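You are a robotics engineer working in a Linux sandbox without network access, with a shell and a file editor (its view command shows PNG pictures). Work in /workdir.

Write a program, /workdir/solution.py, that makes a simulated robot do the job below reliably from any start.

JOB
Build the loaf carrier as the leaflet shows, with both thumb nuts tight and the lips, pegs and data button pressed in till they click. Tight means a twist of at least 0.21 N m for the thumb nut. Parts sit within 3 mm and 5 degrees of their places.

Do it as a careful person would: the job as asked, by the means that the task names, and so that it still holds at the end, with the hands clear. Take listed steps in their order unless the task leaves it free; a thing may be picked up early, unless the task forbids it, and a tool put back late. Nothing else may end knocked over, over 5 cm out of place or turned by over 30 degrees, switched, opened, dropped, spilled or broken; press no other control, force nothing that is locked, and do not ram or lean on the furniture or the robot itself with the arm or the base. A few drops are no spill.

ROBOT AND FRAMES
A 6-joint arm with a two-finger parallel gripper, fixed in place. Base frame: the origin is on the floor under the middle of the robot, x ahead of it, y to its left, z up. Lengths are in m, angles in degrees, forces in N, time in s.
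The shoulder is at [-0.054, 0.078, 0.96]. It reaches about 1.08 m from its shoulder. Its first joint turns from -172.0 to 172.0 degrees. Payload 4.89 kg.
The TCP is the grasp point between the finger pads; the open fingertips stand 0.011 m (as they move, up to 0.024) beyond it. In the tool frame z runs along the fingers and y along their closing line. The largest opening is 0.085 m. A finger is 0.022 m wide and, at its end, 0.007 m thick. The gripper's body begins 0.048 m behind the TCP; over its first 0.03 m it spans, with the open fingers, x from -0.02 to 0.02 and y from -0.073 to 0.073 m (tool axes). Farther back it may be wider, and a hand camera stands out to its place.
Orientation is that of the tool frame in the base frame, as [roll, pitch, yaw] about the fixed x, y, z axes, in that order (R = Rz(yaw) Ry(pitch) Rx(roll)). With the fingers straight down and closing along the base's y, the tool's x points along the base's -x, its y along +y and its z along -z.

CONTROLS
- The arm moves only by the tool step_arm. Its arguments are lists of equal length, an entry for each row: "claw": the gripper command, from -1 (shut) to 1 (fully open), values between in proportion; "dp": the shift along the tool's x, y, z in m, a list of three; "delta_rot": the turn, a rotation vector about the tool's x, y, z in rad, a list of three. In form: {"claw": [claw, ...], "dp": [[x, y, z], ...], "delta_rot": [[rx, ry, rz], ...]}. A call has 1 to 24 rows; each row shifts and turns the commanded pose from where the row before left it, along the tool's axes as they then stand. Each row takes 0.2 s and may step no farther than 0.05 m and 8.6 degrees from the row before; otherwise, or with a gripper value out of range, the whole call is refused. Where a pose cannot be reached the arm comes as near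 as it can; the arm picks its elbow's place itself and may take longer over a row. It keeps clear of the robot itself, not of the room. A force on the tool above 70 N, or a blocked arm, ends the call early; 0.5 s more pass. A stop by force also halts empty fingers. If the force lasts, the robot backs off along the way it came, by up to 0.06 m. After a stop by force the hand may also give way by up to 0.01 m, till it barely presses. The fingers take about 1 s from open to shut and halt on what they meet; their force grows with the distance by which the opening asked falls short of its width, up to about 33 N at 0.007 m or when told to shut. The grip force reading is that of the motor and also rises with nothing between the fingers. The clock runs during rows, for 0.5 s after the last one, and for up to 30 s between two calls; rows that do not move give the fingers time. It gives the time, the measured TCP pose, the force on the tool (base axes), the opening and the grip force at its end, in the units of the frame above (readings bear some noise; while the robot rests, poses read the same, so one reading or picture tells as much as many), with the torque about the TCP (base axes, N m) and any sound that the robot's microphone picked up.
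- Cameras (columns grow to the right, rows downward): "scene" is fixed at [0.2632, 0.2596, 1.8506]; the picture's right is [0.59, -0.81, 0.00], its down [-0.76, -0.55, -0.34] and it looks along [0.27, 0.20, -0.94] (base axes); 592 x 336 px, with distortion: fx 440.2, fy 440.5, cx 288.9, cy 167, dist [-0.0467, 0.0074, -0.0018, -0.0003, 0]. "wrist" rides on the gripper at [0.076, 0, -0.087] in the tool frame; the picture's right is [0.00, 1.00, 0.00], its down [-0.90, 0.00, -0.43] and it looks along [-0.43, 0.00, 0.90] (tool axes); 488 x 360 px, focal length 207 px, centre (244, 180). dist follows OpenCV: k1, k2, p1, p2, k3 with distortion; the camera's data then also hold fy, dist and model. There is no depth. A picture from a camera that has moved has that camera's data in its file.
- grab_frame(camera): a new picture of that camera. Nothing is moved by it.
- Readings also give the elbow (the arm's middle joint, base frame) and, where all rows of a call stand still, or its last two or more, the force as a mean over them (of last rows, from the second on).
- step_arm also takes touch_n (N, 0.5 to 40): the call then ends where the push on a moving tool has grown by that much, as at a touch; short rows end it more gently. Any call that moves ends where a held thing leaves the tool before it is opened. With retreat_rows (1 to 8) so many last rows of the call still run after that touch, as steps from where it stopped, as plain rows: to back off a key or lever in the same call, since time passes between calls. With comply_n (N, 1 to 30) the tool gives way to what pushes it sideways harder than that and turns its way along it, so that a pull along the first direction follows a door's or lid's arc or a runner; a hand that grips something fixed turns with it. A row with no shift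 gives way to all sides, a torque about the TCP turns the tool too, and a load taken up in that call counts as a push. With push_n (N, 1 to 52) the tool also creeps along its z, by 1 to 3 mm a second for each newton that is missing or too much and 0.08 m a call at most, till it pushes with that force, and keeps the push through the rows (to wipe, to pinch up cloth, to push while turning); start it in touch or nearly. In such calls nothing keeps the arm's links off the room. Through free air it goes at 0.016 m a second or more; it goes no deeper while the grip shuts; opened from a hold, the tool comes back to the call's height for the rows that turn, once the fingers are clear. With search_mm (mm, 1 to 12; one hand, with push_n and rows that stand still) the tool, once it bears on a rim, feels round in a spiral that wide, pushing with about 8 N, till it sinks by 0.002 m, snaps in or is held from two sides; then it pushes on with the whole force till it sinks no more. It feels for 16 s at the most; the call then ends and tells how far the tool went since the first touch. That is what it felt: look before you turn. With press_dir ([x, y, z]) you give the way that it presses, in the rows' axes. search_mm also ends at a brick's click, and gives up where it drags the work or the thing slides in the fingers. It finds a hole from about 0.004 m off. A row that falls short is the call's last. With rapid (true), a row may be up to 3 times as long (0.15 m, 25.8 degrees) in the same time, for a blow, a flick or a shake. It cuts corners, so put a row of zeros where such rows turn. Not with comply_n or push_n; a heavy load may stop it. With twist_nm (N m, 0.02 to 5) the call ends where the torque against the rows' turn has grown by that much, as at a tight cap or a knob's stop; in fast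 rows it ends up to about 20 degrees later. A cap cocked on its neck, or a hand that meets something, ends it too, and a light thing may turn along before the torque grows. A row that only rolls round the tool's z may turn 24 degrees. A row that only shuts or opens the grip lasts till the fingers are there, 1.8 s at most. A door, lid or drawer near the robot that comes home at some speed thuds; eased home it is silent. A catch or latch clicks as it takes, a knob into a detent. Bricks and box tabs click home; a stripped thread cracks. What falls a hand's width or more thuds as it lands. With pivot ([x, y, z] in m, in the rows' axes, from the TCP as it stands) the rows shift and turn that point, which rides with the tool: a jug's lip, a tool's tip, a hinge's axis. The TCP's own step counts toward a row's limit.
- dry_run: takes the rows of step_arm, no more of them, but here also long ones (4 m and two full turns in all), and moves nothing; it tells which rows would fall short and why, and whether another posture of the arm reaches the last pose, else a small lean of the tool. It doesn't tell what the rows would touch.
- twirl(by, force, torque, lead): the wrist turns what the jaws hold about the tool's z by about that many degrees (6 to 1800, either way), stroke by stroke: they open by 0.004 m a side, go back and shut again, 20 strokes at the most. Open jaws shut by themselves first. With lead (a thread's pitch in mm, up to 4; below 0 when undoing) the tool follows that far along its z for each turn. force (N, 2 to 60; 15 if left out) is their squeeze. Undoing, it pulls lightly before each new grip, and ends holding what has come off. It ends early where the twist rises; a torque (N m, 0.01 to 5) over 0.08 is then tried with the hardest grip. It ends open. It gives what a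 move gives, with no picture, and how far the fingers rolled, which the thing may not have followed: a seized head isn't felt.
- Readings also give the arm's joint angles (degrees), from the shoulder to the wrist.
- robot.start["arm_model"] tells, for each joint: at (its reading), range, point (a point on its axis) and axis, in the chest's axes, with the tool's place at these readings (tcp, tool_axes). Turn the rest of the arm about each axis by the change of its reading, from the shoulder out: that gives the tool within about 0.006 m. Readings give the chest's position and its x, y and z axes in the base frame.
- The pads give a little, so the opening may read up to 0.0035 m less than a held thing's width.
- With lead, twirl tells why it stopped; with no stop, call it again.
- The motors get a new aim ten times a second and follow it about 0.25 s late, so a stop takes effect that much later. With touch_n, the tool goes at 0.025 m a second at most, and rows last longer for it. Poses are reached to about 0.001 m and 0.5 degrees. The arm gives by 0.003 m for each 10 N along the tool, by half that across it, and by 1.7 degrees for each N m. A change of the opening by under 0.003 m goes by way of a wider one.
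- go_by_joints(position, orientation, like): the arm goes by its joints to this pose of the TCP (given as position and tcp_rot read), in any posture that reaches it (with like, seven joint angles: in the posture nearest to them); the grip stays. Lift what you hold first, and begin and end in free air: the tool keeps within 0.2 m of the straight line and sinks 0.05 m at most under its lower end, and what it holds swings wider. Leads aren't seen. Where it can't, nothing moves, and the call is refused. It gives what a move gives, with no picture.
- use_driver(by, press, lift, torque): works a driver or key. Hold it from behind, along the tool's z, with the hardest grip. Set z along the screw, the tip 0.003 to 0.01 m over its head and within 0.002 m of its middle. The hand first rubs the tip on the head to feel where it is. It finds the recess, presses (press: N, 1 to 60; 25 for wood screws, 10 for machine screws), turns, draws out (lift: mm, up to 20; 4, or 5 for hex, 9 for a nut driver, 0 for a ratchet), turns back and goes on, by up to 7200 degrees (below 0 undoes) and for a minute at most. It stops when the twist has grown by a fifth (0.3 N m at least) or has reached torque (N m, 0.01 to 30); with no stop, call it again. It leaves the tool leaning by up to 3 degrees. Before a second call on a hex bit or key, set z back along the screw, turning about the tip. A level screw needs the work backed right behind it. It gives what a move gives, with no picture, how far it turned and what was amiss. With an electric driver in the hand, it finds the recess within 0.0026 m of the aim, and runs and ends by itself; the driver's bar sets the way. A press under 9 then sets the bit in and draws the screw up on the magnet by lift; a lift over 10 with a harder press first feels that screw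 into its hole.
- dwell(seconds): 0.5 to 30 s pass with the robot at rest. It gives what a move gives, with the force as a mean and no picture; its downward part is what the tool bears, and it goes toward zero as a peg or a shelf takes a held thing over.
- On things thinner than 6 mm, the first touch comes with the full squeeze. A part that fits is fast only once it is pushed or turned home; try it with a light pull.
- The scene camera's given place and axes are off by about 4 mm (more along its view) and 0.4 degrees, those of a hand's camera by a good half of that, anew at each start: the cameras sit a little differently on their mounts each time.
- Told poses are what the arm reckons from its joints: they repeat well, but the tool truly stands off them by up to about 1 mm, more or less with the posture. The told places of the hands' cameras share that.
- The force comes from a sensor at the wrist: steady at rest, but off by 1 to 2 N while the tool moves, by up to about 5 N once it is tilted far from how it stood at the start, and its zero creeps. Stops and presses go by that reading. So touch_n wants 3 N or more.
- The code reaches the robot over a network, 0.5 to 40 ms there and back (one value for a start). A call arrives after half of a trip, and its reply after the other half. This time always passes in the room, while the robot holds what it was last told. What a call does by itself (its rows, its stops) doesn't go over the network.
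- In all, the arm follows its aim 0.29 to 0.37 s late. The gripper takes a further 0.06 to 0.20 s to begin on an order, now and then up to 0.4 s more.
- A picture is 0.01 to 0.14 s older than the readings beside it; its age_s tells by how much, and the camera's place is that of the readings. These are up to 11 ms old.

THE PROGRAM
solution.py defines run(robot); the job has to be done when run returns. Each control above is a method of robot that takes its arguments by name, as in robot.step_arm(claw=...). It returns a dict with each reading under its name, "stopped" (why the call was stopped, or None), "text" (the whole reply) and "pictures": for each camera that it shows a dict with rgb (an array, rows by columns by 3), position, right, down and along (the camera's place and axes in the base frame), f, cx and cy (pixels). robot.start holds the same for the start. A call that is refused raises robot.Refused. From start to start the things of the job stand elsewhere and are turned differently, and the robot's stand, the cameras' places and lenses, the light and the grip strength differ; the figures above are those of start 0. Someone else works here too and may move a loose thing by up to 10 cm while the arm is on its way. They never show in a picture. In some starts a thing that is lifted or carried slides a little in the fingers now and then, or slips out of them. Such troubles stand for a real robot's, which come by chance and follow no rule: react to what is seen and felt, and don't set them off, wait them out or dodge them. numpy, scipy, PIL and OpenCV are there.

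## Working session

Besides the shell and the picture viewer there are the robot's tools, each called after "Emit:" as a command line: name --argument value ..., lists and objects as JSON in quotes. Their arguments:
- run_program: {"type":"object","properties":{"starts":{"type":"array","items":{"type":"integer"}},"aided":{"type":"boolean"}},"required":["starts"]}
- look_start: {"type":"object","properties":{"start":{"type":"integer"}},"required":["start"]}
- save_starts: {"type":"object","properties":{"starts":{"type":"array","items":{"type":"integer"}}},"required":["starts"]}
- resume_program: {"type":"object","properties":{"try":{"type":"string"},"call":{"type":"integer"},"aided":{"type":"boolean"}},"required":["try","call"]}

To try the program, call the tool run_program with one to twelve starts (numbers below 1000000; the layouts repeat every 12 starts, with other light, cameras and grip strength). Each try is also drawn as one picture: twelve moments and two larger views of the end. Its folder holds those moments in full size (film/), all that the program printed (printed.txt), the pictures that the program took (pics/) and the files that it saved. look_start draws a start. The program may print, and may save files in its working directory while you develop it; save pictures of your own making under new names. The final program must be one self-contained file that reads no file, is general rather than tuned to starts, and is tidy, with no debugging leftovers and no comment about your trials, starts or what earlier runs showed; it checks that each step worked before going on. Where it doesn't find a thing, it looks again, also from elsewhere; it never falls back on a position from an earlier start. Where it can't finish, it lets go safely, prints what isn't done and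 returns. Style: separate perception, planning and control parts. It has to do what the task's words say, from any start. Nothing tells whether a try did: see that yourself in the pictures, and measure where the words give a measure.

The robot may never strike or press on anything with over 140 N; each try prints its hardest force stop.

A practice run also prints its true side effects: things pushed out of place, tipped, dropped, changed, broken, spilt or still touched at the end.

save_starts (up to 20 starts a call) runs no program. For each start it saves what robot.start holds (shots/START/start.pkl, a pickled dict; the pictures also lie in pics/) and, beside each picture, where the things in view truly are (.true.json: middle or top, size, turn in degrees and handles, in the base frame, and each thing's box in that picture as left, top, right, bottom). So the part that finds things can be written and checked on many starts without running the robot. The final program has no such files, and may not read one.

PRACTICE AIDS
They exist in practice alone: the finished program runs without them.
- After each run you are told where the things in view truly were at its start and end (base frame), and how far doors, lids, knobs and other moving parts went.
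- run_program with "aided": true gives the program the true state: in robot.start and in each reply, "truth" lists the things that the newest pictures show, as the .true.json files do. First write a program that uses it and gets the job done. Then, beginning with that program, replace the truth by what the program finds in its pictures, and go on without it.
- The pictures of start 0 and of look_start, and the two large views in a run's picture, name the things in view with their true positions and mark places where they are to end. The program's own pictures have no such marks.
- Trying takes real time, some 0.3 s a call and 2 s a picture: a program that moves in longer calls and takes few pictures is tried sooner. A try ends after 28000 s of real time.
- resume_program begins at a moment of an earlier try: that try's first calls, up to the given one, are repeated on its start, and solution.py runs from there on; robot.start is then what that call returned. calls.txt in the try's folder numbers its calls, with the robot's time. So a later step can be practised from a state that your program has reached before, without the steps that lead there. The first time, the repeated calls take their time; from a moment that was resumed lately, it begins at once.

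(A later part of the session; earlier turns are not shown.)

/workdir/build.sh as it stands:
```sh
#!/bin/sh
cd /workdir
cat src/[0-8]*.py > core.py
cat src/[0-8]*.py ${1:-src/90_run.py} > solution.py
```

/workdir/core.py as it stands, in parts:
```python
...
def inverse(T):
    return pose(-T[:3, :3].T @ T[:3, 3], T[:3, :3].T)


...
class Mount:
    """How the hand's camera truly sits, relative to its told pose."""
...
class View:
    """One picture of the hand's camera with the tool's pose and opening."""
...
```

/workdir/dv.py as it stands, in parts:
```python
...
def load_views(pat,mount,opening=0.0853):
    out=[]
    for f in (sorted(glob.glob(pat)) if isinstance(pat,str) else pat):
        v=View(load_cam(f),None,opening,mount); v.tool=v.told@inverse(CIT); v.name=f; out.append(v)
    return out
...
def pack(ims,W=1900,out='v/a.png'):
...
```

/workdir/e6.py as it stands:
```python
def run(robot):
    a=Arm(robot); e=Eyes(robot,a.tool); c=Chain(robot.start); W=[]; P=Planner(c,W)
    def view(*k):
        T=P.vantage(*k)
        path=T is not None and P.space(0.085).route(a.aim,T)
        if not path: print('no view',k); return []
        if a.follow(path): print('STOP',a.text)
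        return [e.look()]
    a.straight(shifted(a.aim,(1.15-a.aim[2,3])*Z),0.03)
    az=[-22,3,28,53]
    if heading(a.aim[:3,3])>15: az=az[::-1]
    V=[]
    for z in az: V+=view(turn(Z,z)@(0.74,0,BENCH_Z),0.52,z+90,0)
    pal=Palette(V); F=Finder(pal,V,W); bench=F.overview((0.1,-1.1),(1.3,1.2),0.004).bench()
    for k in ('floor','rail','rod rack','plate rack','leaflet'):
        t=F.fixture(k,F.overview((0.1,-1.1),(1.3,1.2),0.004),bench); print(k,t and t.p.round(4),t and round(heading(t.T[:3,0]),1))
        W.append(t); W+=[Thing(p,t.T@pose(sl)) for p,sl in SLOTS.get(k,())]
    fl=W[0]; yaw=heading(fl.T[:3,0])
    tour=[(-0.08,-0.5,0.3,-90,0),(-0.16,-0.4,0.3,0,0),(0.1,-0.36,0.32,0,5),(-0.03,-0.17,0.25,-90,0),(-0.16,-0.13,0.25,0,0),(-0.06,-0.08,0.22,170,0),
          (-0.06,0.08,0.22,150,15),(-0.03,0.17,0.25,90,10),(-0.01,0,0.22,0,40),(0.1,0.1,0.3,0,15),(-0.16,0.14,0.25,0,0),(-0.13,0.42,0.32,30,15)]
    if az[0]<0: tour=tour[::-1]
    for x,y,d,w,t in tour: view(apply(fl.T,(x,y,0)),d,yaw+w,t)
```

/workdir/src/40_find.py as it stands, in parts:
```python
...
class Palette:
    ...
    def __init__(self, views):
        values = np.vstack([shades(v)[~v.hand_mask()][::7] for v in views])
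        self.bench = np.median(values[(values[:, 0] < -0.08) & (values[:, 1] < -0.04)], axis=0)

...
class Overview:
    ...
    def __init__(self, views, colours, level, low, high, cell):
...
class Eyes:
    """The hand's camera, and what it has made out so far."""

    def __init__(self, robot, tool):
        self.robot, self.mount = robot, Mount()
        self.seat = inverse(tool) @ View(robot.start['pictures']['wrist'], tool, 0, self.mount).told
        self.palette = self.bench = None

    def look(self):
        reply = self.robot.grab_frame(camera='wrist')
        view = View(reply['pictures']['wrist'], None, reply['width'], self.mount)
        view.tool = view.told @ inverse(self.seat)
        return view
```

```bash
cd /workdir; ls runs | tail -40; cat shots/0/pics/*scene*.true.json | head -c 5000; ls shots/0 shots/0/pics; cat t5.py
```

```text
002_start0
003_start0
004_start6
005_start0
005_start1
005_start10
005_start11
005_start2
005_start3
005_start4
005_start5
005_start6
005_start7
005_start8
005_start9
006_start9
007_start7
008_start7
009_start7
010_start7
011_start7
012_start10
013_start10
014_start12
014_start13
014_start14
014_start15
014_start16
014_start17
014_start18
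014_start19
014_start20
014_start21
014_start22
014_start23
{"time_s": 0.0, "things": [{"name": "carrier floor", "centre": [0.656, 0.44, 0.819], "size": [0.408, 0.132, 0.157], "yaw": -89.0, "tilt": 0, "foot_top_z": [0.74, 0.897], "box": [244, 81, 407, 223]}, {"name": "end plate", "centre": [0.66, 0.81, 0.802], "size": [0.016, 0.132, 0.116], "yaw": -90.0, "tilt": 0, "foot_top_z": [0.744, 0.86], "box": [190, 48, 228, 105]}, {"name": "divider", "centre": [0.49, 0.81, 0.787], "size": [0.01, 0.08, 0.085], "yaw": -90.0, "tilt": 0, "foot_top_z": [0.745, 0.83], "box": [155, 110, 183, 143]}, {"name": "end plate", "centre": [0.66, 0.73, 0.802], "size": [0.016, 0.132, 0.116], "yaw": -90.0, "tilt": 0, "foot_top_z": [0.744, 0.86], "box": [214, 63, 250, 121]}, {"name": "divider", "centre": [0.49, 0.73, 0.787], "size": [0.01, 0.08, 0.085], "yaw": -90.0, "tilt": 0, "foot_top_z": [0.745, 0.83], "box": [179, 125, 206, 159]}, {"name": "fence rod", "centre": [0.615, 0.138, 0.814], "size": [0.012, 0.012, 0.138], "yaw": -90.0, "tilt": 0, "foot_top_z": [0.745, 0.883], "box": [408, 224, 427, 239]}, {"name": "fence rod", "centre": [0.615, 0.08, 0.814], "size": [0.012, 0.012, 0.138], "yaw": -90.0, "tilt": 0, "foot_top_z": [0.745, 0.883], "box": [428, 239, 449, 253]}, {"name": "fence rod", "centre": [0.615, 0.022, 0.814], "size": [0.012, 0.012, 0.138], "yaw": -90.0, "tilt": 0, "foot_top_z": [0.745, 0.883], "box": [448, 254, 472, 266]}, {"name": "fence rod", "centre": [0.675, 0.138, 0.814], "size": [0.012, 0.012, 0.138], "yaw": -90.0, "tilt": 0, "foot_top_z": [0.745, 0.883], "box": [420, 203, 439, 220]}, {"name": "fence rod", "centre": [0.675, 0.08, 0.814], "size": [0.012, 0.012, 0.138], "yaw": -90.0, "tilt": 0, "foot_top_z": [0.745, 0.883], "box": [440, 217, 462, 233]}, {"name": "fence rod", "centre":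 [0.675, 0.022, 0.814], "size": [0.012, 0.012, 0.138], "yaw": -90.0, "tilt": 0, "foot_top_z": [0.745, 0.883], "box": [460, 232, 484, 246]}, {"name": "top rail", "centre": [0.455, 0.425, 0.756], "size": [0.408, 0.04, 0.008], "yaw": -90.0, "tilt": 0, "foot_top_z": [0.752, 0.76], "box": [211, 172, 352, 278]}, {"name": "lip strip", "centre": [0.399, 0.695, 0.748], "size": [0.096, 0.014, 0.016], "yaw": -87.0, "tilt": 0, "foot_top_z": [0.74, 0.756], "box": [168, 169, 201, 194]}, {"name": "lip strip", "centre": [0.486, 0.655, 0.748], "size": [0.096, 0.014, 0.016], "yaw": 2.0, "tilt": 0, "foot_top_z": [0.74, 0.756], "box": [204, 148, 230, 181]}, {"name": "lip strip", "centre": [0.52, 0.299, 0.748], "size": [0.096, 0.014, 0.016], "yaw": 74.0, "tilt": 0, "foot_top_z": [0.74, 0.756], "box": [321, 215, 350, 248]}, {"name": "thumb nut", "centre": [0.419, 0.415, 0.749], "size": [0.032, 0.032, 0.019], "yaw": -143.0, "tilt": 0, "foot_top_z": [0.74, 0.759], "box": [268, 230, 281, 244]}]}shots/0:
pics
start.pkl

shots/0/pics:
000_scene.json
000_scene.png
000_scene.true.json
000_wrist.json
000_wrist.png
000_wrist.true.json
from core import *
exec(open('oracle.txt').read()); exec(open('lab.py').read())
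import time,sys
for s in map(int,sys.argv[1:]):
    W=oracle(s); c=Chain(pickle.load(open(f'shots/{s}/start.pkl','rb'))); P=Planner(c,W); F=W[0]
    for kind in PLACES:
        ts=sorted([t for t in W if t.kind==kind],key=lambda t:np.linalg.norm(t.p[:2]))
        for t,pl in zip(ts,PLACES[kind]):
            t0=time.time(); G=F.T@pose(pl)
            r=P.transfer(t,[G],ENTRY[kind],0 if kind=='nut' else 60); how='direct'
            if not r:
                how='skew'; r=P.transfer(t,[pose((0.55,0.3,0.95))],0,skews=(0,5,-5,10,-10,20,-20,30,-30))
            if not r: print(s,kind,t.p.round(3),'NONE %.1fs'%(time.time()-t0))
            elif how!='direct' or r[0].cost+r[1].cost>2.5: print(s,kind,t.p.round(3),how,'pick %.1f hold %.1f lean %d open %.0f spare %.0f'%(r[0].cost,r[1].cost,r[1].lean,1000*(r[0].opening-r[0].width),1000*c.spare(r[0].tool)[0]),apply(r[1].tool,(0,0,0.02)).round(3),'%.1fs'%(time.time()-t0))
            t.T=G
```

```bash
cd /workdir; python - <<'P'
import re
s=open('src/40_find.py').read()
s=s.replace('''    def __init__(self, robot, tool):
        self.robot, self.mount = robot, Mount()
        self.seat = inverse(tool) @ View(robot.start['pictures']['wrist'], tool, 0, self.mount).told''','''    def __init__(self, robot, arm):
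        self.robot, self.arm, self.mount = robot, arm, Mount()
        first = View(robot.start['pictures']['wrist'], arm.tool, arm.opening, self.mount)
        self.seat = inverse(arm.tool) @ first.told''')
s=s.replace("None, reply['width'], self.mount)","None, self.arm.opening, self.mount)")
open('src/40_find.py','w').write(s)
s=open('e6.py').read().replace('Eyes(robot,a.tool)','Eyes(robot,a)')
open('e6.py','w').write(s)
P
./build.sh e6.py; cat runs/014_start12/printed.txt | tail -5; ls runs/014_start12; cat runs/014_start12/calls.txt | head
```

```text
            ~~~~~~^^
  File "solution.py", line 1014, in look
    view = View(reply['pictures']['wrist'], None, reply['width'], self.mount)
                                                  ~~~~~^^^^^^^^^
KeyError: 'width'
calls.txt
film
film.png
pics
printed.txt
solution.py
1 1.5 s step_arm
2 6.8 s step_arm
3 6.9 s grab_frame
```

Emit:
run_program --starts '[12]' --aided true

```text
start 12: the program ran to its end; ended at 75 s after 35 calls; force stops 0; side effects: none; picture: runs/015_start12/film.png
truly, at the start (base frame, m): carrier floor middle [0.656, 0.44, 0.819], turned -89.0 degrees; end plate middle [0.66, 0.81, 0.802], turned -90.0 degrees; divider middle [0.49, 0.81, 0.787], turned -90.0 degrees; end plate middle [0.66, 0.73, 0.802], turned -90.0 degrees; divider middle [0.49, 0.73, 0.787], turned -90.0 degrees; fence rod middle [0.615, 0.138, 0.814], turned -90.0 degrees; fence rod middle [0.615, 0.08, 0.814], turned -90.0 degrees; fence rod middle [0.615, 0.022, 0.814], turned -90.0 degrees; fence rod middle [0.675, 0.138, 0.814], turned -90.0 degrees; fence rod middle [0.675, 0.08, 0.814], turned -90.0 degrees; fence rod middle [0.675, 0.022, 0.814], turned -90.0 degrees; top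 rail middle [0.455, 0.425, 0.756], turned -90.0 degrees; lip strip middle [0.399, 0.695, 0.748], turned -87.0 degrees; lip strip middle [0.486, 0.655, 0.748], turned 2.0 degrees; lip strip middle [0.52, 0.299, 0.748], turned 75.0 degrees; thumb nut middle [0.419, 0.415, 0.749], turned -143.0 degrees
truly, at the end (base frame, m): carrier floor middle [0.656, 0.44, 0.819], turned -89.0 degrees; end plate middle [0.66, 0.81, 0.802], turned -90.0 degrees; divider middle [0.49, 0.81, 0.787], turned -90.0 degrees; end plate middle [0.66, 0.73, 0.802], turned -90.0 degrees; divider middle [0.49, 0.73, 0.787], turned -90.0 degrees; fence rod middle [0.615, 0.138, 0.814], turned -90.0 degrees; fence rod middle [0.615, 0.08, 0.814], turned -90.0 degrees; fence rod middle [0.615, 0.022, 0.814], turned -90.0 degrees; fence rod middle [0.675, 0.138, 0.814], turned -90.0 degrees; fence rod middle [0.675, 0.08, 0.814], turned -90.0 degrees; fence rod middle [0.675, 0.022, 0.814], turned -90.0 degrees; top rail middle [0.455, 0.425, 0.756], turned -90.0 degrees; lip strip middle [0.399, 0.695, 0.748], turned -87.0 degrees; lip strip middle [0.486, 0.655, 0.748], turned 2.0 degrees; lip strip middle [0.52, 0.299, 0.748], turned 75.0 degrees; thumb nut middle [0.419, 0.415, 0.749], turned -143.0 degrees
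floor [0.6538 0.4402 0.7561] 0.9
rail [0.4528 0.4246 0.7521] 0.2
rod rack [0.5686 0.0801 0.7548] 0.0
plate rack [0.5831 0.7698 0.7547] 0.3
leaflet [0.8078 0.3275 0.7405] 0.5
```

Emit:
run_program --starts '[13,14,15,16,17,18,19,20,21,22,23]'

```text
start 13: the program ran to its end; ended at 69 s after 34 calls; force stops 0; side effects: none; picture: runs/016_start13/film.png
truly, at the start (base frame, m): carrier floor middle [0.752, 0.403, 0.819], turned -89.0 degrees; end plate middle [0.76, 0.76, 0.802], turned -90.0 degrees; divider middle [0.59, 0.76, 0.787], turned -90.0 degrees; end plate middle [0.76, 0.68, 0.802], turned -90.0 degrees; divider middle [0.59, 0.68, 0.787], turned -90.0 degrees; fence rod middle [0.715, 0.088, 0.814], turned -90.0 degrees; fence rod middle [0.715, 0.03, 0.814], turned -90.0 degrees; fence rod middle [0.715, -0.028, 0.814], turned -90.0 degrees; fence rod middle [0.775, 0.088, 0.814], turned -90.0 degrees; fence rod middle [0.775, 0.03, 0.814], turned -90.0 degrees; fence rod middle [0.775, -0.028, 0.814], turned -90.0 degrees; top rail middle [0.555, 0.375, 0.756], turned -90.0 degrees; lip strip middle [0.622, 0.502, 0.748], turned -87.0 degrees; lip strip middle [0.883, 0.589, 0.748], turned -84.0 degrees; lip strip middle [0.85, 0.217, 0.748], turned 82.0 degrees; thumb nut middle [0.703, -0.106, 0.749], turned -62.0 degrees
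truly, at the end (base frame, m): carrier floor middle [0.752, 0.403, 0.819], turned -89.0 degrees; end plate middle [0.76, 0.76, 0.802], turned -90.0 degrees; divider middle [0.59, 0.76, 0.787], turned -90.0 degrees; end plate middle [0.76, 0.68, 0.802], turned -90.0 degrees; divider middle [0.59, 0.68, 0.787], turned -90.0 degrees; fence rod middle [0.715, 0.088, 0.814], turned -90.0 degrees; fence rod middle [0.715, 0.03, 0.814], turned -90.0 degrees; fence rod middle [0.715, -0.028, 0.814], turned -90.0 degrees; fence rod middle [0.775, 0.088, 0.814], turned -90.0 degrees; fence rod middle [0.775, 0.03, 0.814], turned -90.0 degrees; fence rod middle [0.775, -0.028, 0.814], turned -90.0 degrees; top rail middle [0.555, 0.375, 0.756], turned -90.0 degrees; lip strip middle [0.622, 0.502, 0.748], turned -87.0 degrees; lip strip middle [0.883, 0.589, 0.748], turned -84.0 degrees; lip strip middle [0.85, 0.217, 0.748], turned 82.0 degrees; thumb nut middle [0.703, -0.106, 0.749], turned -62.0 degrees
floor [0.7523 0.4    0.7545] 0.5
rail [0.5553 0.3725 0.751 ] -0.2
rod rack [0.6691 0.0278 0.7532] -0.0
plate rack [0.6861 0.7182 0.7529] -0.0
leaflet [0.902  0.2871 0.7403] -0.3

start 14: the program ran to its end; ended at 71 s after 34 calls; force stops 0; side effects: none; picture: runs/016_start14/film.png
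truly, at the start (base frame, m): carrier floor middle [0.65, 0.425, 0.819], turned -90.0 degrees; end plate middle [0.66, 0.81, 0.802], turned -90.0 degrees; divider middle [0.49, 0.81, 0.787], turned -90.0 degrees; end plate middle [0.66, 0.73, 0.802], turned -90.0 degrees; divider middle [0.49, 0.73, 0.787], turned -90.0 degrees; fence rod middle [0.615, 0.138, 0.814], turned -90.0 degrees; fence rod middle [0.615, 0.08, 0.814], turned -90.0 degrees; fence rod middle [0.615, 0.022, 0.814], turned -90.0 degrees; fence rod middle [0.675, 0.138, 0.814], turned -90.0 degrees; fence rod middle [0.675, 0.08, 0.814], turned -90.0 degrees; fence rod middle [0.675, 0.022, 0.814], turned -90.0 degrees; top rail middle [0.455, 0.425, 0.756], turned -90.0 degrees; lip strip middle [0.497, 0.902, 0.748], turned -53.0 degrees; lip strip middle [0.612, 0.653, 0.748], turned -177.0 degrees; lip strip middle [0.67, 0.183, 0.748], turned 159.0 degrees; thumb nut middle [0.623, -0.019, 0.749], turned -115.0 degrees
truly, at the end (base frame, m): carrier floor middle [0.65, 0.425, 0.819], turned -90.0 degrees; end plate middle [0.66, 0.81, 0.802], turned -90.0 degrees; divider middle [0.49, 0.81, 0.787], turned -90.0 degrees; end plate middle [0.66, 0.73, 0.802], turned -90.0 degrees; divider middle [0.49, 0.73, 0.787], turned -90.0 degrees; fence rod middle [0.615, 0.138, 0.814], turned -90.0 degrees; fence rod middle [0.615, 0.08, 0.814], turned -90.0 degrees; fence rod middle [0.615, 0.022, 0.814], turned -90.0 degrees; fence rod middle [0.675, 0.138, 0.814], turned -90.0 degrees; fence rod middle [0.675, 0.08, 0.814], turned -90.0 degrees; fence rod middle [0.675, 0.022, 0.814], turned -90.0 degrees; top rail middle [0.455, 0.425, 0.756], turned -90.0 degrees; lip strip middle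 [0.497, 0.902, 0.748], turned -53.0 degrees; lip strip middle [0.612, 0.653, 0.748], turned -177.0 degrees; lip strip middle [0.67, 0.183, 0.748], turned 159.0 degrees; thumb nut middle [0.623, -0.019, 0.749], turned -115.0 degrees
floor [0.6457 0.4255 0.7542] 0.2
rail [0.451  0.4252 0.7507] 0.2
rod rack [0.5673 0.0822 0.7533] 0.3
plate rack [0.5807 0.7683 0.7522] 0.2
leaflet [0.818  0.4665 0.7397] 2.7

start 15: the program ran to its end; ended at 75 s after 35 calls; force stops 0; side effects: none; picture: runs/016_start15/film.png
truly, at the start (base frame, m): carrier floor middle [0.714, 0.358, 0.819], turned -89.0 degrees; end plate middle [0.71, 0.76, 0.802], turned -90.0 degrees; divider middle [0.54, 0.76, 0.787], turned -90.0 degrees; end plate middle [0.71, 0.68, 0.802], turned -90.0 degrees; divider middle [0.54, 0.68, 0.787], turned -90.0 degrees; fence rod middle [0.665, 0.088, 0.814], turned -90.0 degrees; fence rod middle [0.665, 0.03, 0.814], turned -90.0 degrees; fence rod middle [0.665, -0.028, 0.814], turned -90.0 degrees; fence rod middle [0.725, 0.088, 0.814], turned -90.0 degrees; fence rod middle [0.725, 0.03, 0.814], turned -90.0 degrees; fence rod middle [0.725, -0.028, 0.814], turned -90.0 degrees; top rail middle [0.505, 0.375, 0.756], turned -90.0 degrees; lip strip middle [0.582, 0.521, 0.748], turned -112.0 degrees; lip strip middle [0.814, 0.224, 0.748], turned -91.0 degrees; lip strip middle [0.579, -0.127, 0.748], turned -38.0 degrees; thumb nut middle [0.544, 0.042, 0.765], turned -18.0 degrees
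truly, at the end (base frame, m): carrier floor middle [0.714, 0.358, 0.819], turned -89.0 degrees; end plate middle [0.71, 0.76, 0.802], turned -90.0 degrees; divider middle [0.54, 0.76, 0.787], turned -90.0 degrees; end plate middle [0.71, 0.68, 0.802], turned -90.0 degrees; divider middle [0.54, 0.68, 0.787], turned -90.0 degrees; fence rod middle [0.665, 0.088, 0.814], turned -90.0 degrees; fence rod middle [0.665, 0.03, 0.814], turned -90.0 degrees; fence rod middle [0.665, -0.028, 0.814], turned -90.0 degrees; fence rod middle [0.725, 0.088, 0.814], turned -90.0 degrees; fence rod middle [0.725, 0.03, 0.814], turned -90.0 degrees; fence rod middle [0.725, -0.028, 0.814], turned -90.0 degrees; top rail middle [0.505, 0.375, 0.756], turned -90.0 degrees; lip strip middle [0.582, 0.521, 0.748], turned -112.0 degrees; lip strip middle [0.814, 0.224, 0.748], turned -91.0 degrees; lip strip middle [0.579, -0.127, 0.748], turned -38.0 degrees; thumb nut middle [0.544, 0.042, 0.765], turned -18.0 degrees
floor [0.7116 0.36   0.7547] 1.5
rail [0.5022 0.3764 0.7507] 0.1
rod rack [0.6197 0.0322 0.7541] -0.0
plate rack [0.6329 0.7201 0.7538] -0.0
leaflet [0.8709 0.3782 0.7401] 6.4

start 16: the program ran to its end; ended at 75 s after 35 calls; force stops 0; side effects: none; picture: runs/016_start16/film.png
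truly, at the start (base frame, m): carrier floor middle [0.75, 0.375, 0.819], turned -90.0 degrees; end plate middle [0.76, 0.76, 0.802], turned -90.0 degrees; divider middle [0.59, 0.76, 0.787], turned -90.0 degrees; end plate middle [0.76, 0.68, 0.802], turned -90.0 degrees; divider middle [0.59, 0.68, 0.787], turned -90.0 degrees; fence rod middle [0.715, 0.088, 0.814], turned -90.0 degrees; fence rod middle [0.715, 0.03, 0.814], turned -90.0 degrees; fence rod middle [0.715, -0.028, 0.814], turned -90.0 degrees; fence rod middle [0.775, 0.088, 0.814], turned -90.0 degrees; fence rod middle [0.775, 0.03, 0.814], turned -90.0 degrees; fence rod middle [0.775, -0.028, 0.814], turned -90.0 degrees; top rail middle [0.555, 0.375, 0.756], turned -90.0 degrees; lip strip middle [0.628, 0.616, 0.748], turned 169.0 degrees; lip strip middle [0.617, 0.415, 0.748], turned -66.0 degrees; lip strip middle [0.926, 0.126, 0.748], turned -1.0 degrees; thumb nut middle [0.82, -0.063, 0.749], turned 0.0 degrees
truly, at the end (base frame, m): carrier floor middle [0.75, 0.375, 0.819], turned -90.0 degrees; end plate middle [0.76, 0.76, 0.802], turned -90.0 degrees; divider middle [0.59, 0.76, 0.787], turned -90.0 degrees; end plate middle [0.76, 0.68, 0.802], turned -90.0 degrees; divider middle [0.59, 0.68, 0.787], turned -90.0 degrees; fence rod middle [0.715, 0.088, 0.814], turned -90.0 degrees; fence rod middle [0.715, 0.03, 0.814], turned -90.0 degrees; fence rod middle [0.715, -0.028, 0.814], turned -90.0 degrees; fence rod middle [0.775, 0.088, 0.814], turned -90.0 degrees; fence rod middle [0.775, 0.03, 0.814], turned -90.0 degrees; fence rod middle [0.775, -0.028, 0.814], turned -90.0 degrees; top rail middle [0.555, 0.375, 0.756], turned -90.0 degrees; lip strip middle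 [0.628, 0.616, 0.748], turned 169.0 degrees; lip strip middle [0.617, 0.415, 0.748], turned -66.0 degrees; lip strip middle [0.926, 0.126, 0.748], turned -1.0 degrees; thumb nut middle [0.82, -0.063, 0.749], turned 0.0 degrees
floor [0.7482 0.377  0.7577] 0.1
rail [0.5528 0.3766 0.7531] -0.0
rod rack [0.669  0.032  0.7565] 0.1
plate rack [0.6837 0.7215 0.7562] 0.1
leaflet [0.8988 0.4285 0.7402] 8.4

start 17: the program ran to its end; ended at 75 s after 35 calls; force stops 0; side effects: none; picture: runs/016_start17/film.png
truly, at the start (base frame, m): carrier floor middle [0.654, 0.462, 0.819], turned -91.0 degrees; end plate middle [0.66, 0.81, 0.802], turned -90.0 degrees; divider middle [0.49, 0.81, 0.787], turned -90.0 degrees; end plate middle [0.66, 0.73, 0.802], turned -90.0 degrees; divider middle [0.49, 0.73, 0.787], turned -90.0 degrees; fence rod middle [0.615, 0.138, 0.814], turned -90.0 degrees; fence rod middle [0.615, 0.08, 0.814], turned -90.0 degrees; fence rod middle [0.615, 0.022, 0.814], turned -90.0 degrees; fence rod middle [0.675, 0.138, 0.814], turned -90.0 degrees; fence rod middle [0.675, 0.08, 0.814], turned -90.0 degrees; fence rod middle [0.675, 0.022, 0.814], turned -90.0 degrees; top rail middle [0.455, 0.425, 0.756], turned -90.0 degrees; lip strip middle [0.522, 0.603, 0.748], turned -83.0 degrees; lip strip middle [0.546, 0.328, 0.748], turned -84.0 degrees; lip strip middle [0.838, 0.094, 0.748], turned -50.0 degrees; thumb nut middle [0.508, 0.072, 0.765], turned -172.0 degrees
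truly, at the end (base frame, m): carrier floor middle [0.654, 0.462, 0.819], turned -91.0 degrees; end plate middle [0.66, 0.81, 0.802], turned -90.0 degrees; divider middle [0.49, 0.81, 0.787], turned -90.0 degrees; end plate middle [0.66, 0.73, 0.802], turned -90.0 degrees; divider middle [0.49, 0.73, 0.787], turned -90.0 degrees; fence rod middle [0.615, 0.138, 0.814], turned -90.0 degrees; fence rod middle [0.615, 0.08, 0.814], turned -90.0 degrees; fence rod middle [0.615, 0.022, 0.814], turned -90.0 degrees; fence rod middle [0.675, 0.138, 0.814], turned -90.0 degrees; fence rod middle [0.675, 0.08, 0.814], turned -90.0 degrees; fence rod middle [0.675, 0.022, 0.814], turned -90.0 degrees; top rail middle [0.455, 0.425, 0.756], turned -90.0 degrees; lip strip middle [0.522, 0.603, 0.748], turned -83.0 degrees; lip strip middle [0.546, 0.328, 0.748], turned -84.0 degrees; lip strip middle [0.838, 0.094, 0.748], turned -50.0 degrees; thumb nut middle [0.508, 0.072, 0.765], turned -172.0 degrees
floor [0.6526 0.461  0.7553] -0.7
rail [0.4525 0.425  0.7509] -0.0
rod rack [0.5691 0.0813 0.7552] 0.1
plate rack [0.5843 0.7682 0.753 ] -0.0
leaflet [0.8016 0.4109 0.7399] -8.7

start 18: the program ran to its end; ended at 74 s after 35 calls; force stops 0; side effects: none; picture: runs/016_start18/film.png
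truly, at the start (base frame, m): carrier floor middle [0.75, 0.406, 0.819], turned -89.0 degrees; end plate middle [0.76, 0.81, 0.802], turned -90.0 degrees; divider middle [0.59, 0.81, 0.787], turned -90.0 degrees; end plate middle [0.76, 0.73, 0.802], turned -90.0 degrees; divider middle [0.59, 0.73, 0.787], turned -90.0 degrees; fence rod middle [0.715, 0.138, 0.814], turned -90.0 degrees; fence rod middle [0.715, 0.08, 0.814], turned -90.0 degrees; fence rod middle [0.715, 0.022, 0.814], turned -90.0 degrees; fence rod middle [0.775, 0.138, 0.814], turned -90.0 degrees; fence rod middle [0.775, 0.08, 0.814], turned -90.0 degrees; fence rod middle [0.775, 0.022, 0.814], turned -90.0 degrees; top rail middle [0.555, 0.425, 0.756], turned -90.0 degrees; lip strip middle [0.836, 0.648, 0.748], turned 176.0 degrees; lip strip middle [0.852, 0.441, 0.748], turned 95.0 degrees; lip strip middle [0.617, 0.55, 0.748], turned -81.0 degrees; thumb nut middle [0.553, -0.015, 0.752], turned -57.0 degrees
truly, at the end (base frame, m): carrier floor middle [0.75, 0.406, 0.819], turned -89.0 degrees; end plate middle [0.76, 0.81, 0.802], turned -90.0 degrees; divider middle [0.59, 0.81, 0.787], turned -90.0 degrees; end plate middle [0.76, 0.73, 0.802], turned -90.0 degrees; divider middle [0.59, 0.73, 0.787], turned -90.0 degrees; fence rod middle [0.715, 0.138, 0.814], turned -90.0 degrees; fence rod middle [0.715, 0.08, 0.814], turned -90.0 degrees; fence rod middle [0.715, 0.022, 0.814], turned -90.0 degrees; fence rod middle [0.775, 0.138, 0.814], turned -90.0 degrees; fence rod middle [0.775, 0.08, 0.814], turned -90.0 degrees; fence rod middle [0.775, 0.022, 0.814], turned -90.0 degrees; top rail middle [0.555, 0.425, 0.756], turned -90.0 degrees; lip strip middle [0.836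, 0.648, 0.748], turned 176.0 degrees; lip strip middle [0.852, 0.441, 0.748], turned 95.0 degrees; lip strip middle [0.617, 0.55, 0.748], turned -81.0 degrees; thumb nut middle [0.553, -0.015, 0.752], turned -57.0 degrees
floor [0.7545 0.4057 0.7563] 0.9
rail [0.5589 0.4254 0.7515] -0.2
rod rack [0.6739 0.079  0.7544] -0.2
plate rack [0.6903 0.772  0.7553] -0.0
leaflet [0.9109 0.3687 0.7404] -6.1

start 19: the program ran to its end; ended at 69 s after 34 calls; force stops 0; side effects: none; picture: runs/016_start19/film.png
truly, at the start (base frame, m): carrier floor middle [0.65, 0.375, 0.819], turned -90.0 degrees; end plate middle [0.66, 0.76, 0.802], turned -90.0 degrees; divider middle [0.49, 0.76, 0.787], turned -90.0 degrees; end plate middle [0.66, 0.68, 0.802], turned -90.0 degrees; divider middle [0.49, 0.68, 0.787], turned -90.0 degrees; fence rod middle [0.615, 0.088, 0.814], turned -90.0 degrees; fence rod middle [0.615, 0.03, 0.814], turned -90.0 degrees; fence rod middle [0.615, -0.028, 0.814], turned -90.0 degrees; fence rod middle [0.675, 0.088, 0.814], turned -90.0 degrees; fence rod middle [0.675, 0.03, 0.814], turned -90.0 degrees; fence rod middle [0.675, -0.028, 0.814], turned -90.0 degrees; top rail middle [0.455, 0.375, 0.756], turned -90.0 degrees; lip strip middle [0.532, 0.448, 0.748], turned 74.0 degrees; lip strip middle [0.406, 0.475, 0.748], turned 85.0 degrees; lip strip middle [0.529, -0.128, 0.748], turned 176.0 degrees; thumb nut middle [0.716, 0.06, 0.749], turned 133.0 degrees
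truly, at the end (base frame, m): carrier floor middle [0.65, 0.375, 0.819], turned -90.0 degrees; end plate middle [0.66, 0.76, 0.802], turned -90.0 degrees; divider middle [0.49, 0.76, 0.787], turned -90.0 degrees; end plate middle [0.66, 0.68, 0.802], turned -90.0 degrees; divider middle [0.49, 0.68, 0.787], turned -90.0 degrees; fence rod middle [0.615, 0.088, 0.814], turned -90.0 degrees; fence rod middle [0.615, 0.03, 0.814], turned -90.0 degrees; fence rod middle [0.615, -0.028, 0.814], turned -90.0 degrees; fence rod middle [0.675, 0.088, 0.814], turned -90.0 degrees; fence rod middle [0.675, 0.03, 0.814], turned -90.0 degrees; fence rod middle [0.675, -0.028, 0.814], turned -90.0 degrees; top rail middle [0.455, 0.375, 0.756], turned -90.0 degrees; lip strip middle [0.532, 0.448, 0.748], turned 74.0 degrees; lip strip middle [0.406, 0.475, 0.748], turned 85.0 degrees; lip strip middle [0.529, -0.128, 0.748], turned 176.0 degrees; thumb nut middle [0.716, 0.06, 0.749], turned 133.0 degrees
floor [0.649  0.375  0.7541] 0.1
rail [0.4522 0.3753 0.7504] 0.2
rod rack [0.5699 0.0317 0.7552] 0.1
plate rack [0.5832 0.7191 0.7532] -0.1
leaflet [0.8342 0.3864 0.7397] -4.0

start 20: the program ran to its end; ended at 73 s after 35 calls; force stops 0; side effects: none; picture: runs/016_start20/film.png
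truly, at the start (base frame, m): carrier floor middle [0.634, 0.498, 0.819], turned -88.0 degrees; end plate middle [0.66, 0.86, 0.802], turned -90.0 degrees; divider middle [0.49, 0.86, 0.787], turned -90.0 degrees; end plate middle [0.66, 0.78, 0.802], turned -90.0 degrees; divider middle [0.49, 0.78, 0.787], turned -90.0 degrees; fence rod middle [0.615, 0.188, 0.814], turned -90.0 degrees; fence rod middle [0.615, 0.13, 0.814], turned -90.0 degrees; fence rod middle [0.615, 0.072, 0.814], turned -90.0 degrees; fence rod middle [0.675, 0.188, 0.814], turned -90.0 degrees; fence rod middle [0.675, 0.13, 0.814], turned -90.0 degrees; fence rod middle [0.675, 0.072, 0.814], turned -90.0 degrees; top rail middle [0.455, 0.475, 0.756], turned -90.0 degrees; lip strip middle [0.514, 0.541, 0.748], turned -98.0 degrees; lip strip middle [0.398, 0.597, 0.748], turned -74.0 degrees; lip strip middle [0.519, 0.366, 0.748], turned -69.0 degrees; thumb nut middle [0.449, 0.009, 0.749], turned -74.0 degrees
truly, at the end (base frame, m): carrier floor middle [0.634, 0.498, 0.819], turned -88.0 degrees; end plate middle [0.66, 0.86, 0.802], turned -90.0 degrees; divider middle [0.49, 0.86, 0.787], turned -90.0 degrees; end plate middle [0.66, 0.78, 0.802], turned -90.0 degrees; divider middle [0.49, 0.78, 0.787], turned -90.0 degrees; fence rod middle [0.615, 0.188, 0.814], turned -90.0 degrees; fence rod middle [0.615, 0.13, 0.814], turned -90.0 degrees; fence rod middle [0.615, 0.072, 0.814], turned -90.0 degrees; fence rod middle [0.675, 0.188, 0.814], turned -90.0 degrees; fence rod middle [0.675, 0.13, 0.814], turned -90.0 degrees; fence rod middle [0.675, 0.072, 0.814], turned -90.0 degrees; top rail middle [0.455, 0.475, 0.756], turned -90.0 degrees; lip strip middle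 [0.514, 0.541, 0.748], turned -98.0 degrees; lip strip middle [0.398, 0.597, 0.748], turned -74.0 degrees; lip strip middle [0.519, 0.366, 0.748], turned -69.0 degrees; thumb nut middle [0.449, 0.009, 0.749], turned -74.0 degrees
floor [0.6353 0.4982 0.7558] 1.4
rail [0.4554 0.4748 0.7515] -0.0
rod rack [0.5705 0.1294 0.7546] -0.1
plate rack [0.5873 0.8201 0.7544] 0.1
leaflet [0.8241 0.3445 0.7404] 7.0

start 21: the program ran to its end; ended at 79 s after 35 calls; force stops 0; side effects: none; picture: runs/016_start21/film.png
truly, at the start (base frame, m): carrier floor middle [0.581, 0.119, 0.819], turned -90.0 degrees; end plate middle [0.61, 0.51, 0.802], turned -90.0 degrees; divider middle [0.44, 0.51, 0.787], turned -90.0 degrees; end plate middle [0.61, 0.43, 0.802], turned -90.0 degrees; divider middle [0.44, 0.43, 0.787], turned -90.0 degrees; fence rod middle [0.565, -0.162, 0.814], turned -90.0 degrees; fence rod middle [0.565, -0.22, 0.814], turned -90.0 degrees; fence rod middle [0.565, -0.278, 0.814], turned -90.0 degrees; fence rod middle [0.625, -0.162, 0.814], turned -90.0 degrees; fence rod middle [0.625, -0.22, 0.814], turned -90.0 degrees; fence rod middle [0.625, -0.278, 0.814], turned -90.0 degrees; top rail middle [0.405, 0.125, 0.756], turned -90.0 degrees; lip strip middle [0.655, 0.358, 0.748], turned -172.0 degrees; lip strip middle [0.462, 0.258, 0.748], turned -74.0 degrees; lip strip middle [0.356, 0.228, 0.748], turned 88.0 degrees; thumb nut middle [0.624, -0.121, 0.749], turned 179.0 degrees
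truly, at the end (base frame, m): carrier floor middle [0.581, 0.119, 0.819], turned -90.0 degrees; end plate middle [0.61, 0.51, 0.802], turned -90.0 degrees; divider middle [0.44, 0.51, 0.787], turned -90.0 degrees; end plate middle [0.61, 0.43, 0.802], turned -90.0 degrees; divider middle [0.44, 0.43, 0.787], turned -90.0 degrees; fence rod middle [0.565, -0.162, 0.814], turned -90.0 degrees; fence rod middle [0.565, -0.22, 0.814], turned -90.0 degrees; fence rod middle [0.565, -0.278, 0.814], turned -90.0 degrees; fence rod middle [0.625, -0.162, 0.814], turned -90.0 degrees; fence rod middle [0.625, -0.22, 0.814], turned -90.0 degrees; fence rod middle [0.625, -0.278, 0.814], turned -90.0 degrees; top rail middle [0.405, 0.125, 0.756], turned -90.0 degrees; lip strip middle [0.655, 0.358, 0.748], turned -172.0 degrees; lip strip middle [0.462, 0.258, 0.748], turned -74.0 degrees; lip strip middle [0.356, 0.228, 0.748], turned 88.0 degrees; thumb nut middle [0.624, -0.121, 0.749], turned 179.0 degrees
floor [0.5847 0.1229 0.7562] 0.5
rail [0.4073 0.1276 0.7506] 0.4
rod rack [ 0.525  -0.2182  0.7551] 0.0
plate rack [0.5373 0.474  0.7556] 0.1
leaflet [0.7723 0.15   0.7408] 3.9

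start 22: the program ran to its end; ended at 75 s after 35 calls; force stops 0; side effects: none; picture: runs/016_start22/film.png
truly, at the start (base frame, m): carrier floor middle [0.628, 0.431, 0.819], turned -86.0 degrees; end plate middle [0.61, 0.81, 0.802], turned -90.0 degrees; divider middle [0.44, 0.81, 0.787], turned -90.0 degrees; end plate middle [0.61, 0.73, 0.802], turned -90.0 degrees; divider middle [0.44, 0.73, 0.787], turned -90.0 degrees; fence rod middle [0.565, 0.138, 0.814], turned -90.0 degrees; fence rod middle [0.565, 0.08, 0.814], turned -90.0 degrees; fence rod middle [0.565, 0.022, 0.814], turned -90.0 degrees; fence rod middle [0.625, 0.138, 0.814], turned -90.0 degrees; fence rod middle [0.625, 0.08, 0.814], turned -90.0 degrees; fence rod middle [0.625, 0.022, 0.814], turned -90.0 degrees; top rail middle [0.405, 0.425, 0.756], turned -90.0 degrees; lip strip middle [0.358, 0.613, 0.748], turned 85.0 degrees; lip strip middle [0.482, 0.406, 0.748], turned -132.0 degrees; lip strip middle [0.365, 0.139, 0.748], turned -72.0 degrees; thumb nut middle [0.459, 0.265, 0.749], turned -98.0 degrees
truly, at the end (base frame, m): carrier floor middle [0.628, 0.431, 0.819], turned -86.0 degrees; end plate middle [0.61, 0.81, 0.802], turned -90.0 degrees; divider middle [0.44, 0.81, 0.787], turned -90.0 degrees; end plate middle [0.61, 0.73, 0.802], turned -90.0 degrees; divider middle [0.44, 0.73, 0.787], turned -90.0 degrees; fence rod middle [0.565, 0.138, 0.814], turned -90.0 degrees; fence rod middle [0.565, 0.08, 0.814], turned -90.0 degrees; fence rod middle [0.565, 0.022, 0.814], turned -90.0 degrees; fence rod middle [0.625, 0.022, 0.814], turned -90.0 degrees; top rail middle [0.405, 0.425, 0.756], turned -90.0 degrees; lip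 strip middle [0.358, 0.613, 0.748], turned 85.0 degrees; lip strip middle [0.482, 0.406, 0.748], turned -132.0 degrees; lip strip middle [0.365, 0.139, 0.748], turned -72.0 degrees; thumb nut middle [0.459, 0.265, 0.749], turned -98.0 degrees; lifting peg middle [0.554, 0.174, 0.758], turned 81.0 degrees; thumb nut middle [0.362, 0.291, 0.752], turned 141.0 degrees
floor [0.6268 0.4324 0.7532] 4.4
rail [0.4053 0.4257 0.7504] 0.2
rod rack [0.5204 0.081  0.7511] 0.2
plate rack [0.5337 0.77   0.7513] 0.3
leaflet [0.7692 0.3224 0.7399] 1.1

start 23: the program ran to its end; ended at 76 s after 35 calls; force stops 0; side effects: none; picture: runs/016_start23/film.png
truly, at the start (base frame, m): carrier floor middle [0.636, 0.37, 0.819], turned -90.0 degrees; end plate middle [0.61, 0.81, 0.802], turned -90.0 degrees; divider middle [0.44, 0.81, 0.787], turned -90.0 degrees; end plate middle [0.61, 0.73, 0.802], turned -90.0 degrees; divider middle [0.44, 0.73, 0.787], turned -90.0 degrees; fence rod middle [0.565, 0.138, 0.814], turned -90.0 degrees; fence rod middle [0.565, 0.08, 0.814], turned -90.0 degrees; fence rod middle [0.565, 0.022, 0.814], turned -90.0 degrees; fence rod middle [0.625, 0.138, 0.814], turned -90.0 degrees; fence rod middle [0.625, 0.08, 0.814], turned -90.0 degrees; fence rod middle [0.625, 0.022, 0.814], turned -90.0 degrees; top rail middle [0.405, 0.425, 0.756], turned -90.0 degrees; lip strip middle [0.502, 0.565, 0.748], turned 94.0 degrees; lip strip middle [0.464, 0.477, 0.748], turned -93.0 degrees; lip strip middle [0.531, 0.272, 0.748], turned -98.0 degrees; thumb nut middle [0.53, 0.377, 0.749], turned -157.0 degrees
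truly, at the end (base frame, m): carrier floor middle [0.636, 0.37, 0.819], turned -90.0 degrees; end plate middle [0.61, 0.81, 0.802], turned -90.0 degrees; divider middle [0.44, 0.81, 0.787], turned -90.0 degrees; end plate middle [0.61, 0.73, 0.802], turned -90.0 degrees; divider middle [0.44, 0.73, 0.787], turned -90.0 degrees; fence rod middle [0.565, 0.138, 0.814], turned -90.0 degrees; fence rod middle [0.565, 0.08, 0.814], turned -90.0 degrees; fence rod middle [0.565, 0.022, 0.814], turned -90.0 degrees; fence rod middle [0.625, 0.138, 0.814], turned -90.0 degrees; fence rod middle [0.625, 0.08, 0.814], turned -90.0 degrees; fence rod middle [0.625, 0.022, 0.814], turned -90.0 degrees; top rail middle [0.405, 0.425, 0.756], turned -90.0 degrees; lip strip middle [0.502, 0.565, 0.748], turned 94.0 degrees; lip strip middle [0.464, 0.477, 0.748], turned -93.0 degrees; lip strip middle [0.531, 0.272, 0.748], turned -98.0 degrees; lifting peg middle [0.686, 0.096, 0.758], turned 133.0 degrees
floor [0.6371 0.3684 0.7561] -0.4
rail [0.4064 0.4239 0.7518] -0.2
rod rack [0.5209 0.0786 0.7555] 0.0
plate rack [0.5386 0.7694 0.7544] -0.1
leaflet [0.7855 0.427  0.7402] -9.2
```

```bash
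cd /workdir; mv runs/015_start12 runs/016_start12; ls runs/016_start12/pics | head -8; python - <<'P'
from dv import *
V=load_views('runs/016_start18/pics/*_wrist.png',Mount()); print(len(V))
pack([v.rgb[:,:,::-1].copy() for v in V],W=1970)
P
```

```text
000_scene.json
000_scene.png
000_wrist.json
000_wrist.png
004_wrist.json
004_wrist.png
006_wrist.json
006_wrist.png
17
```

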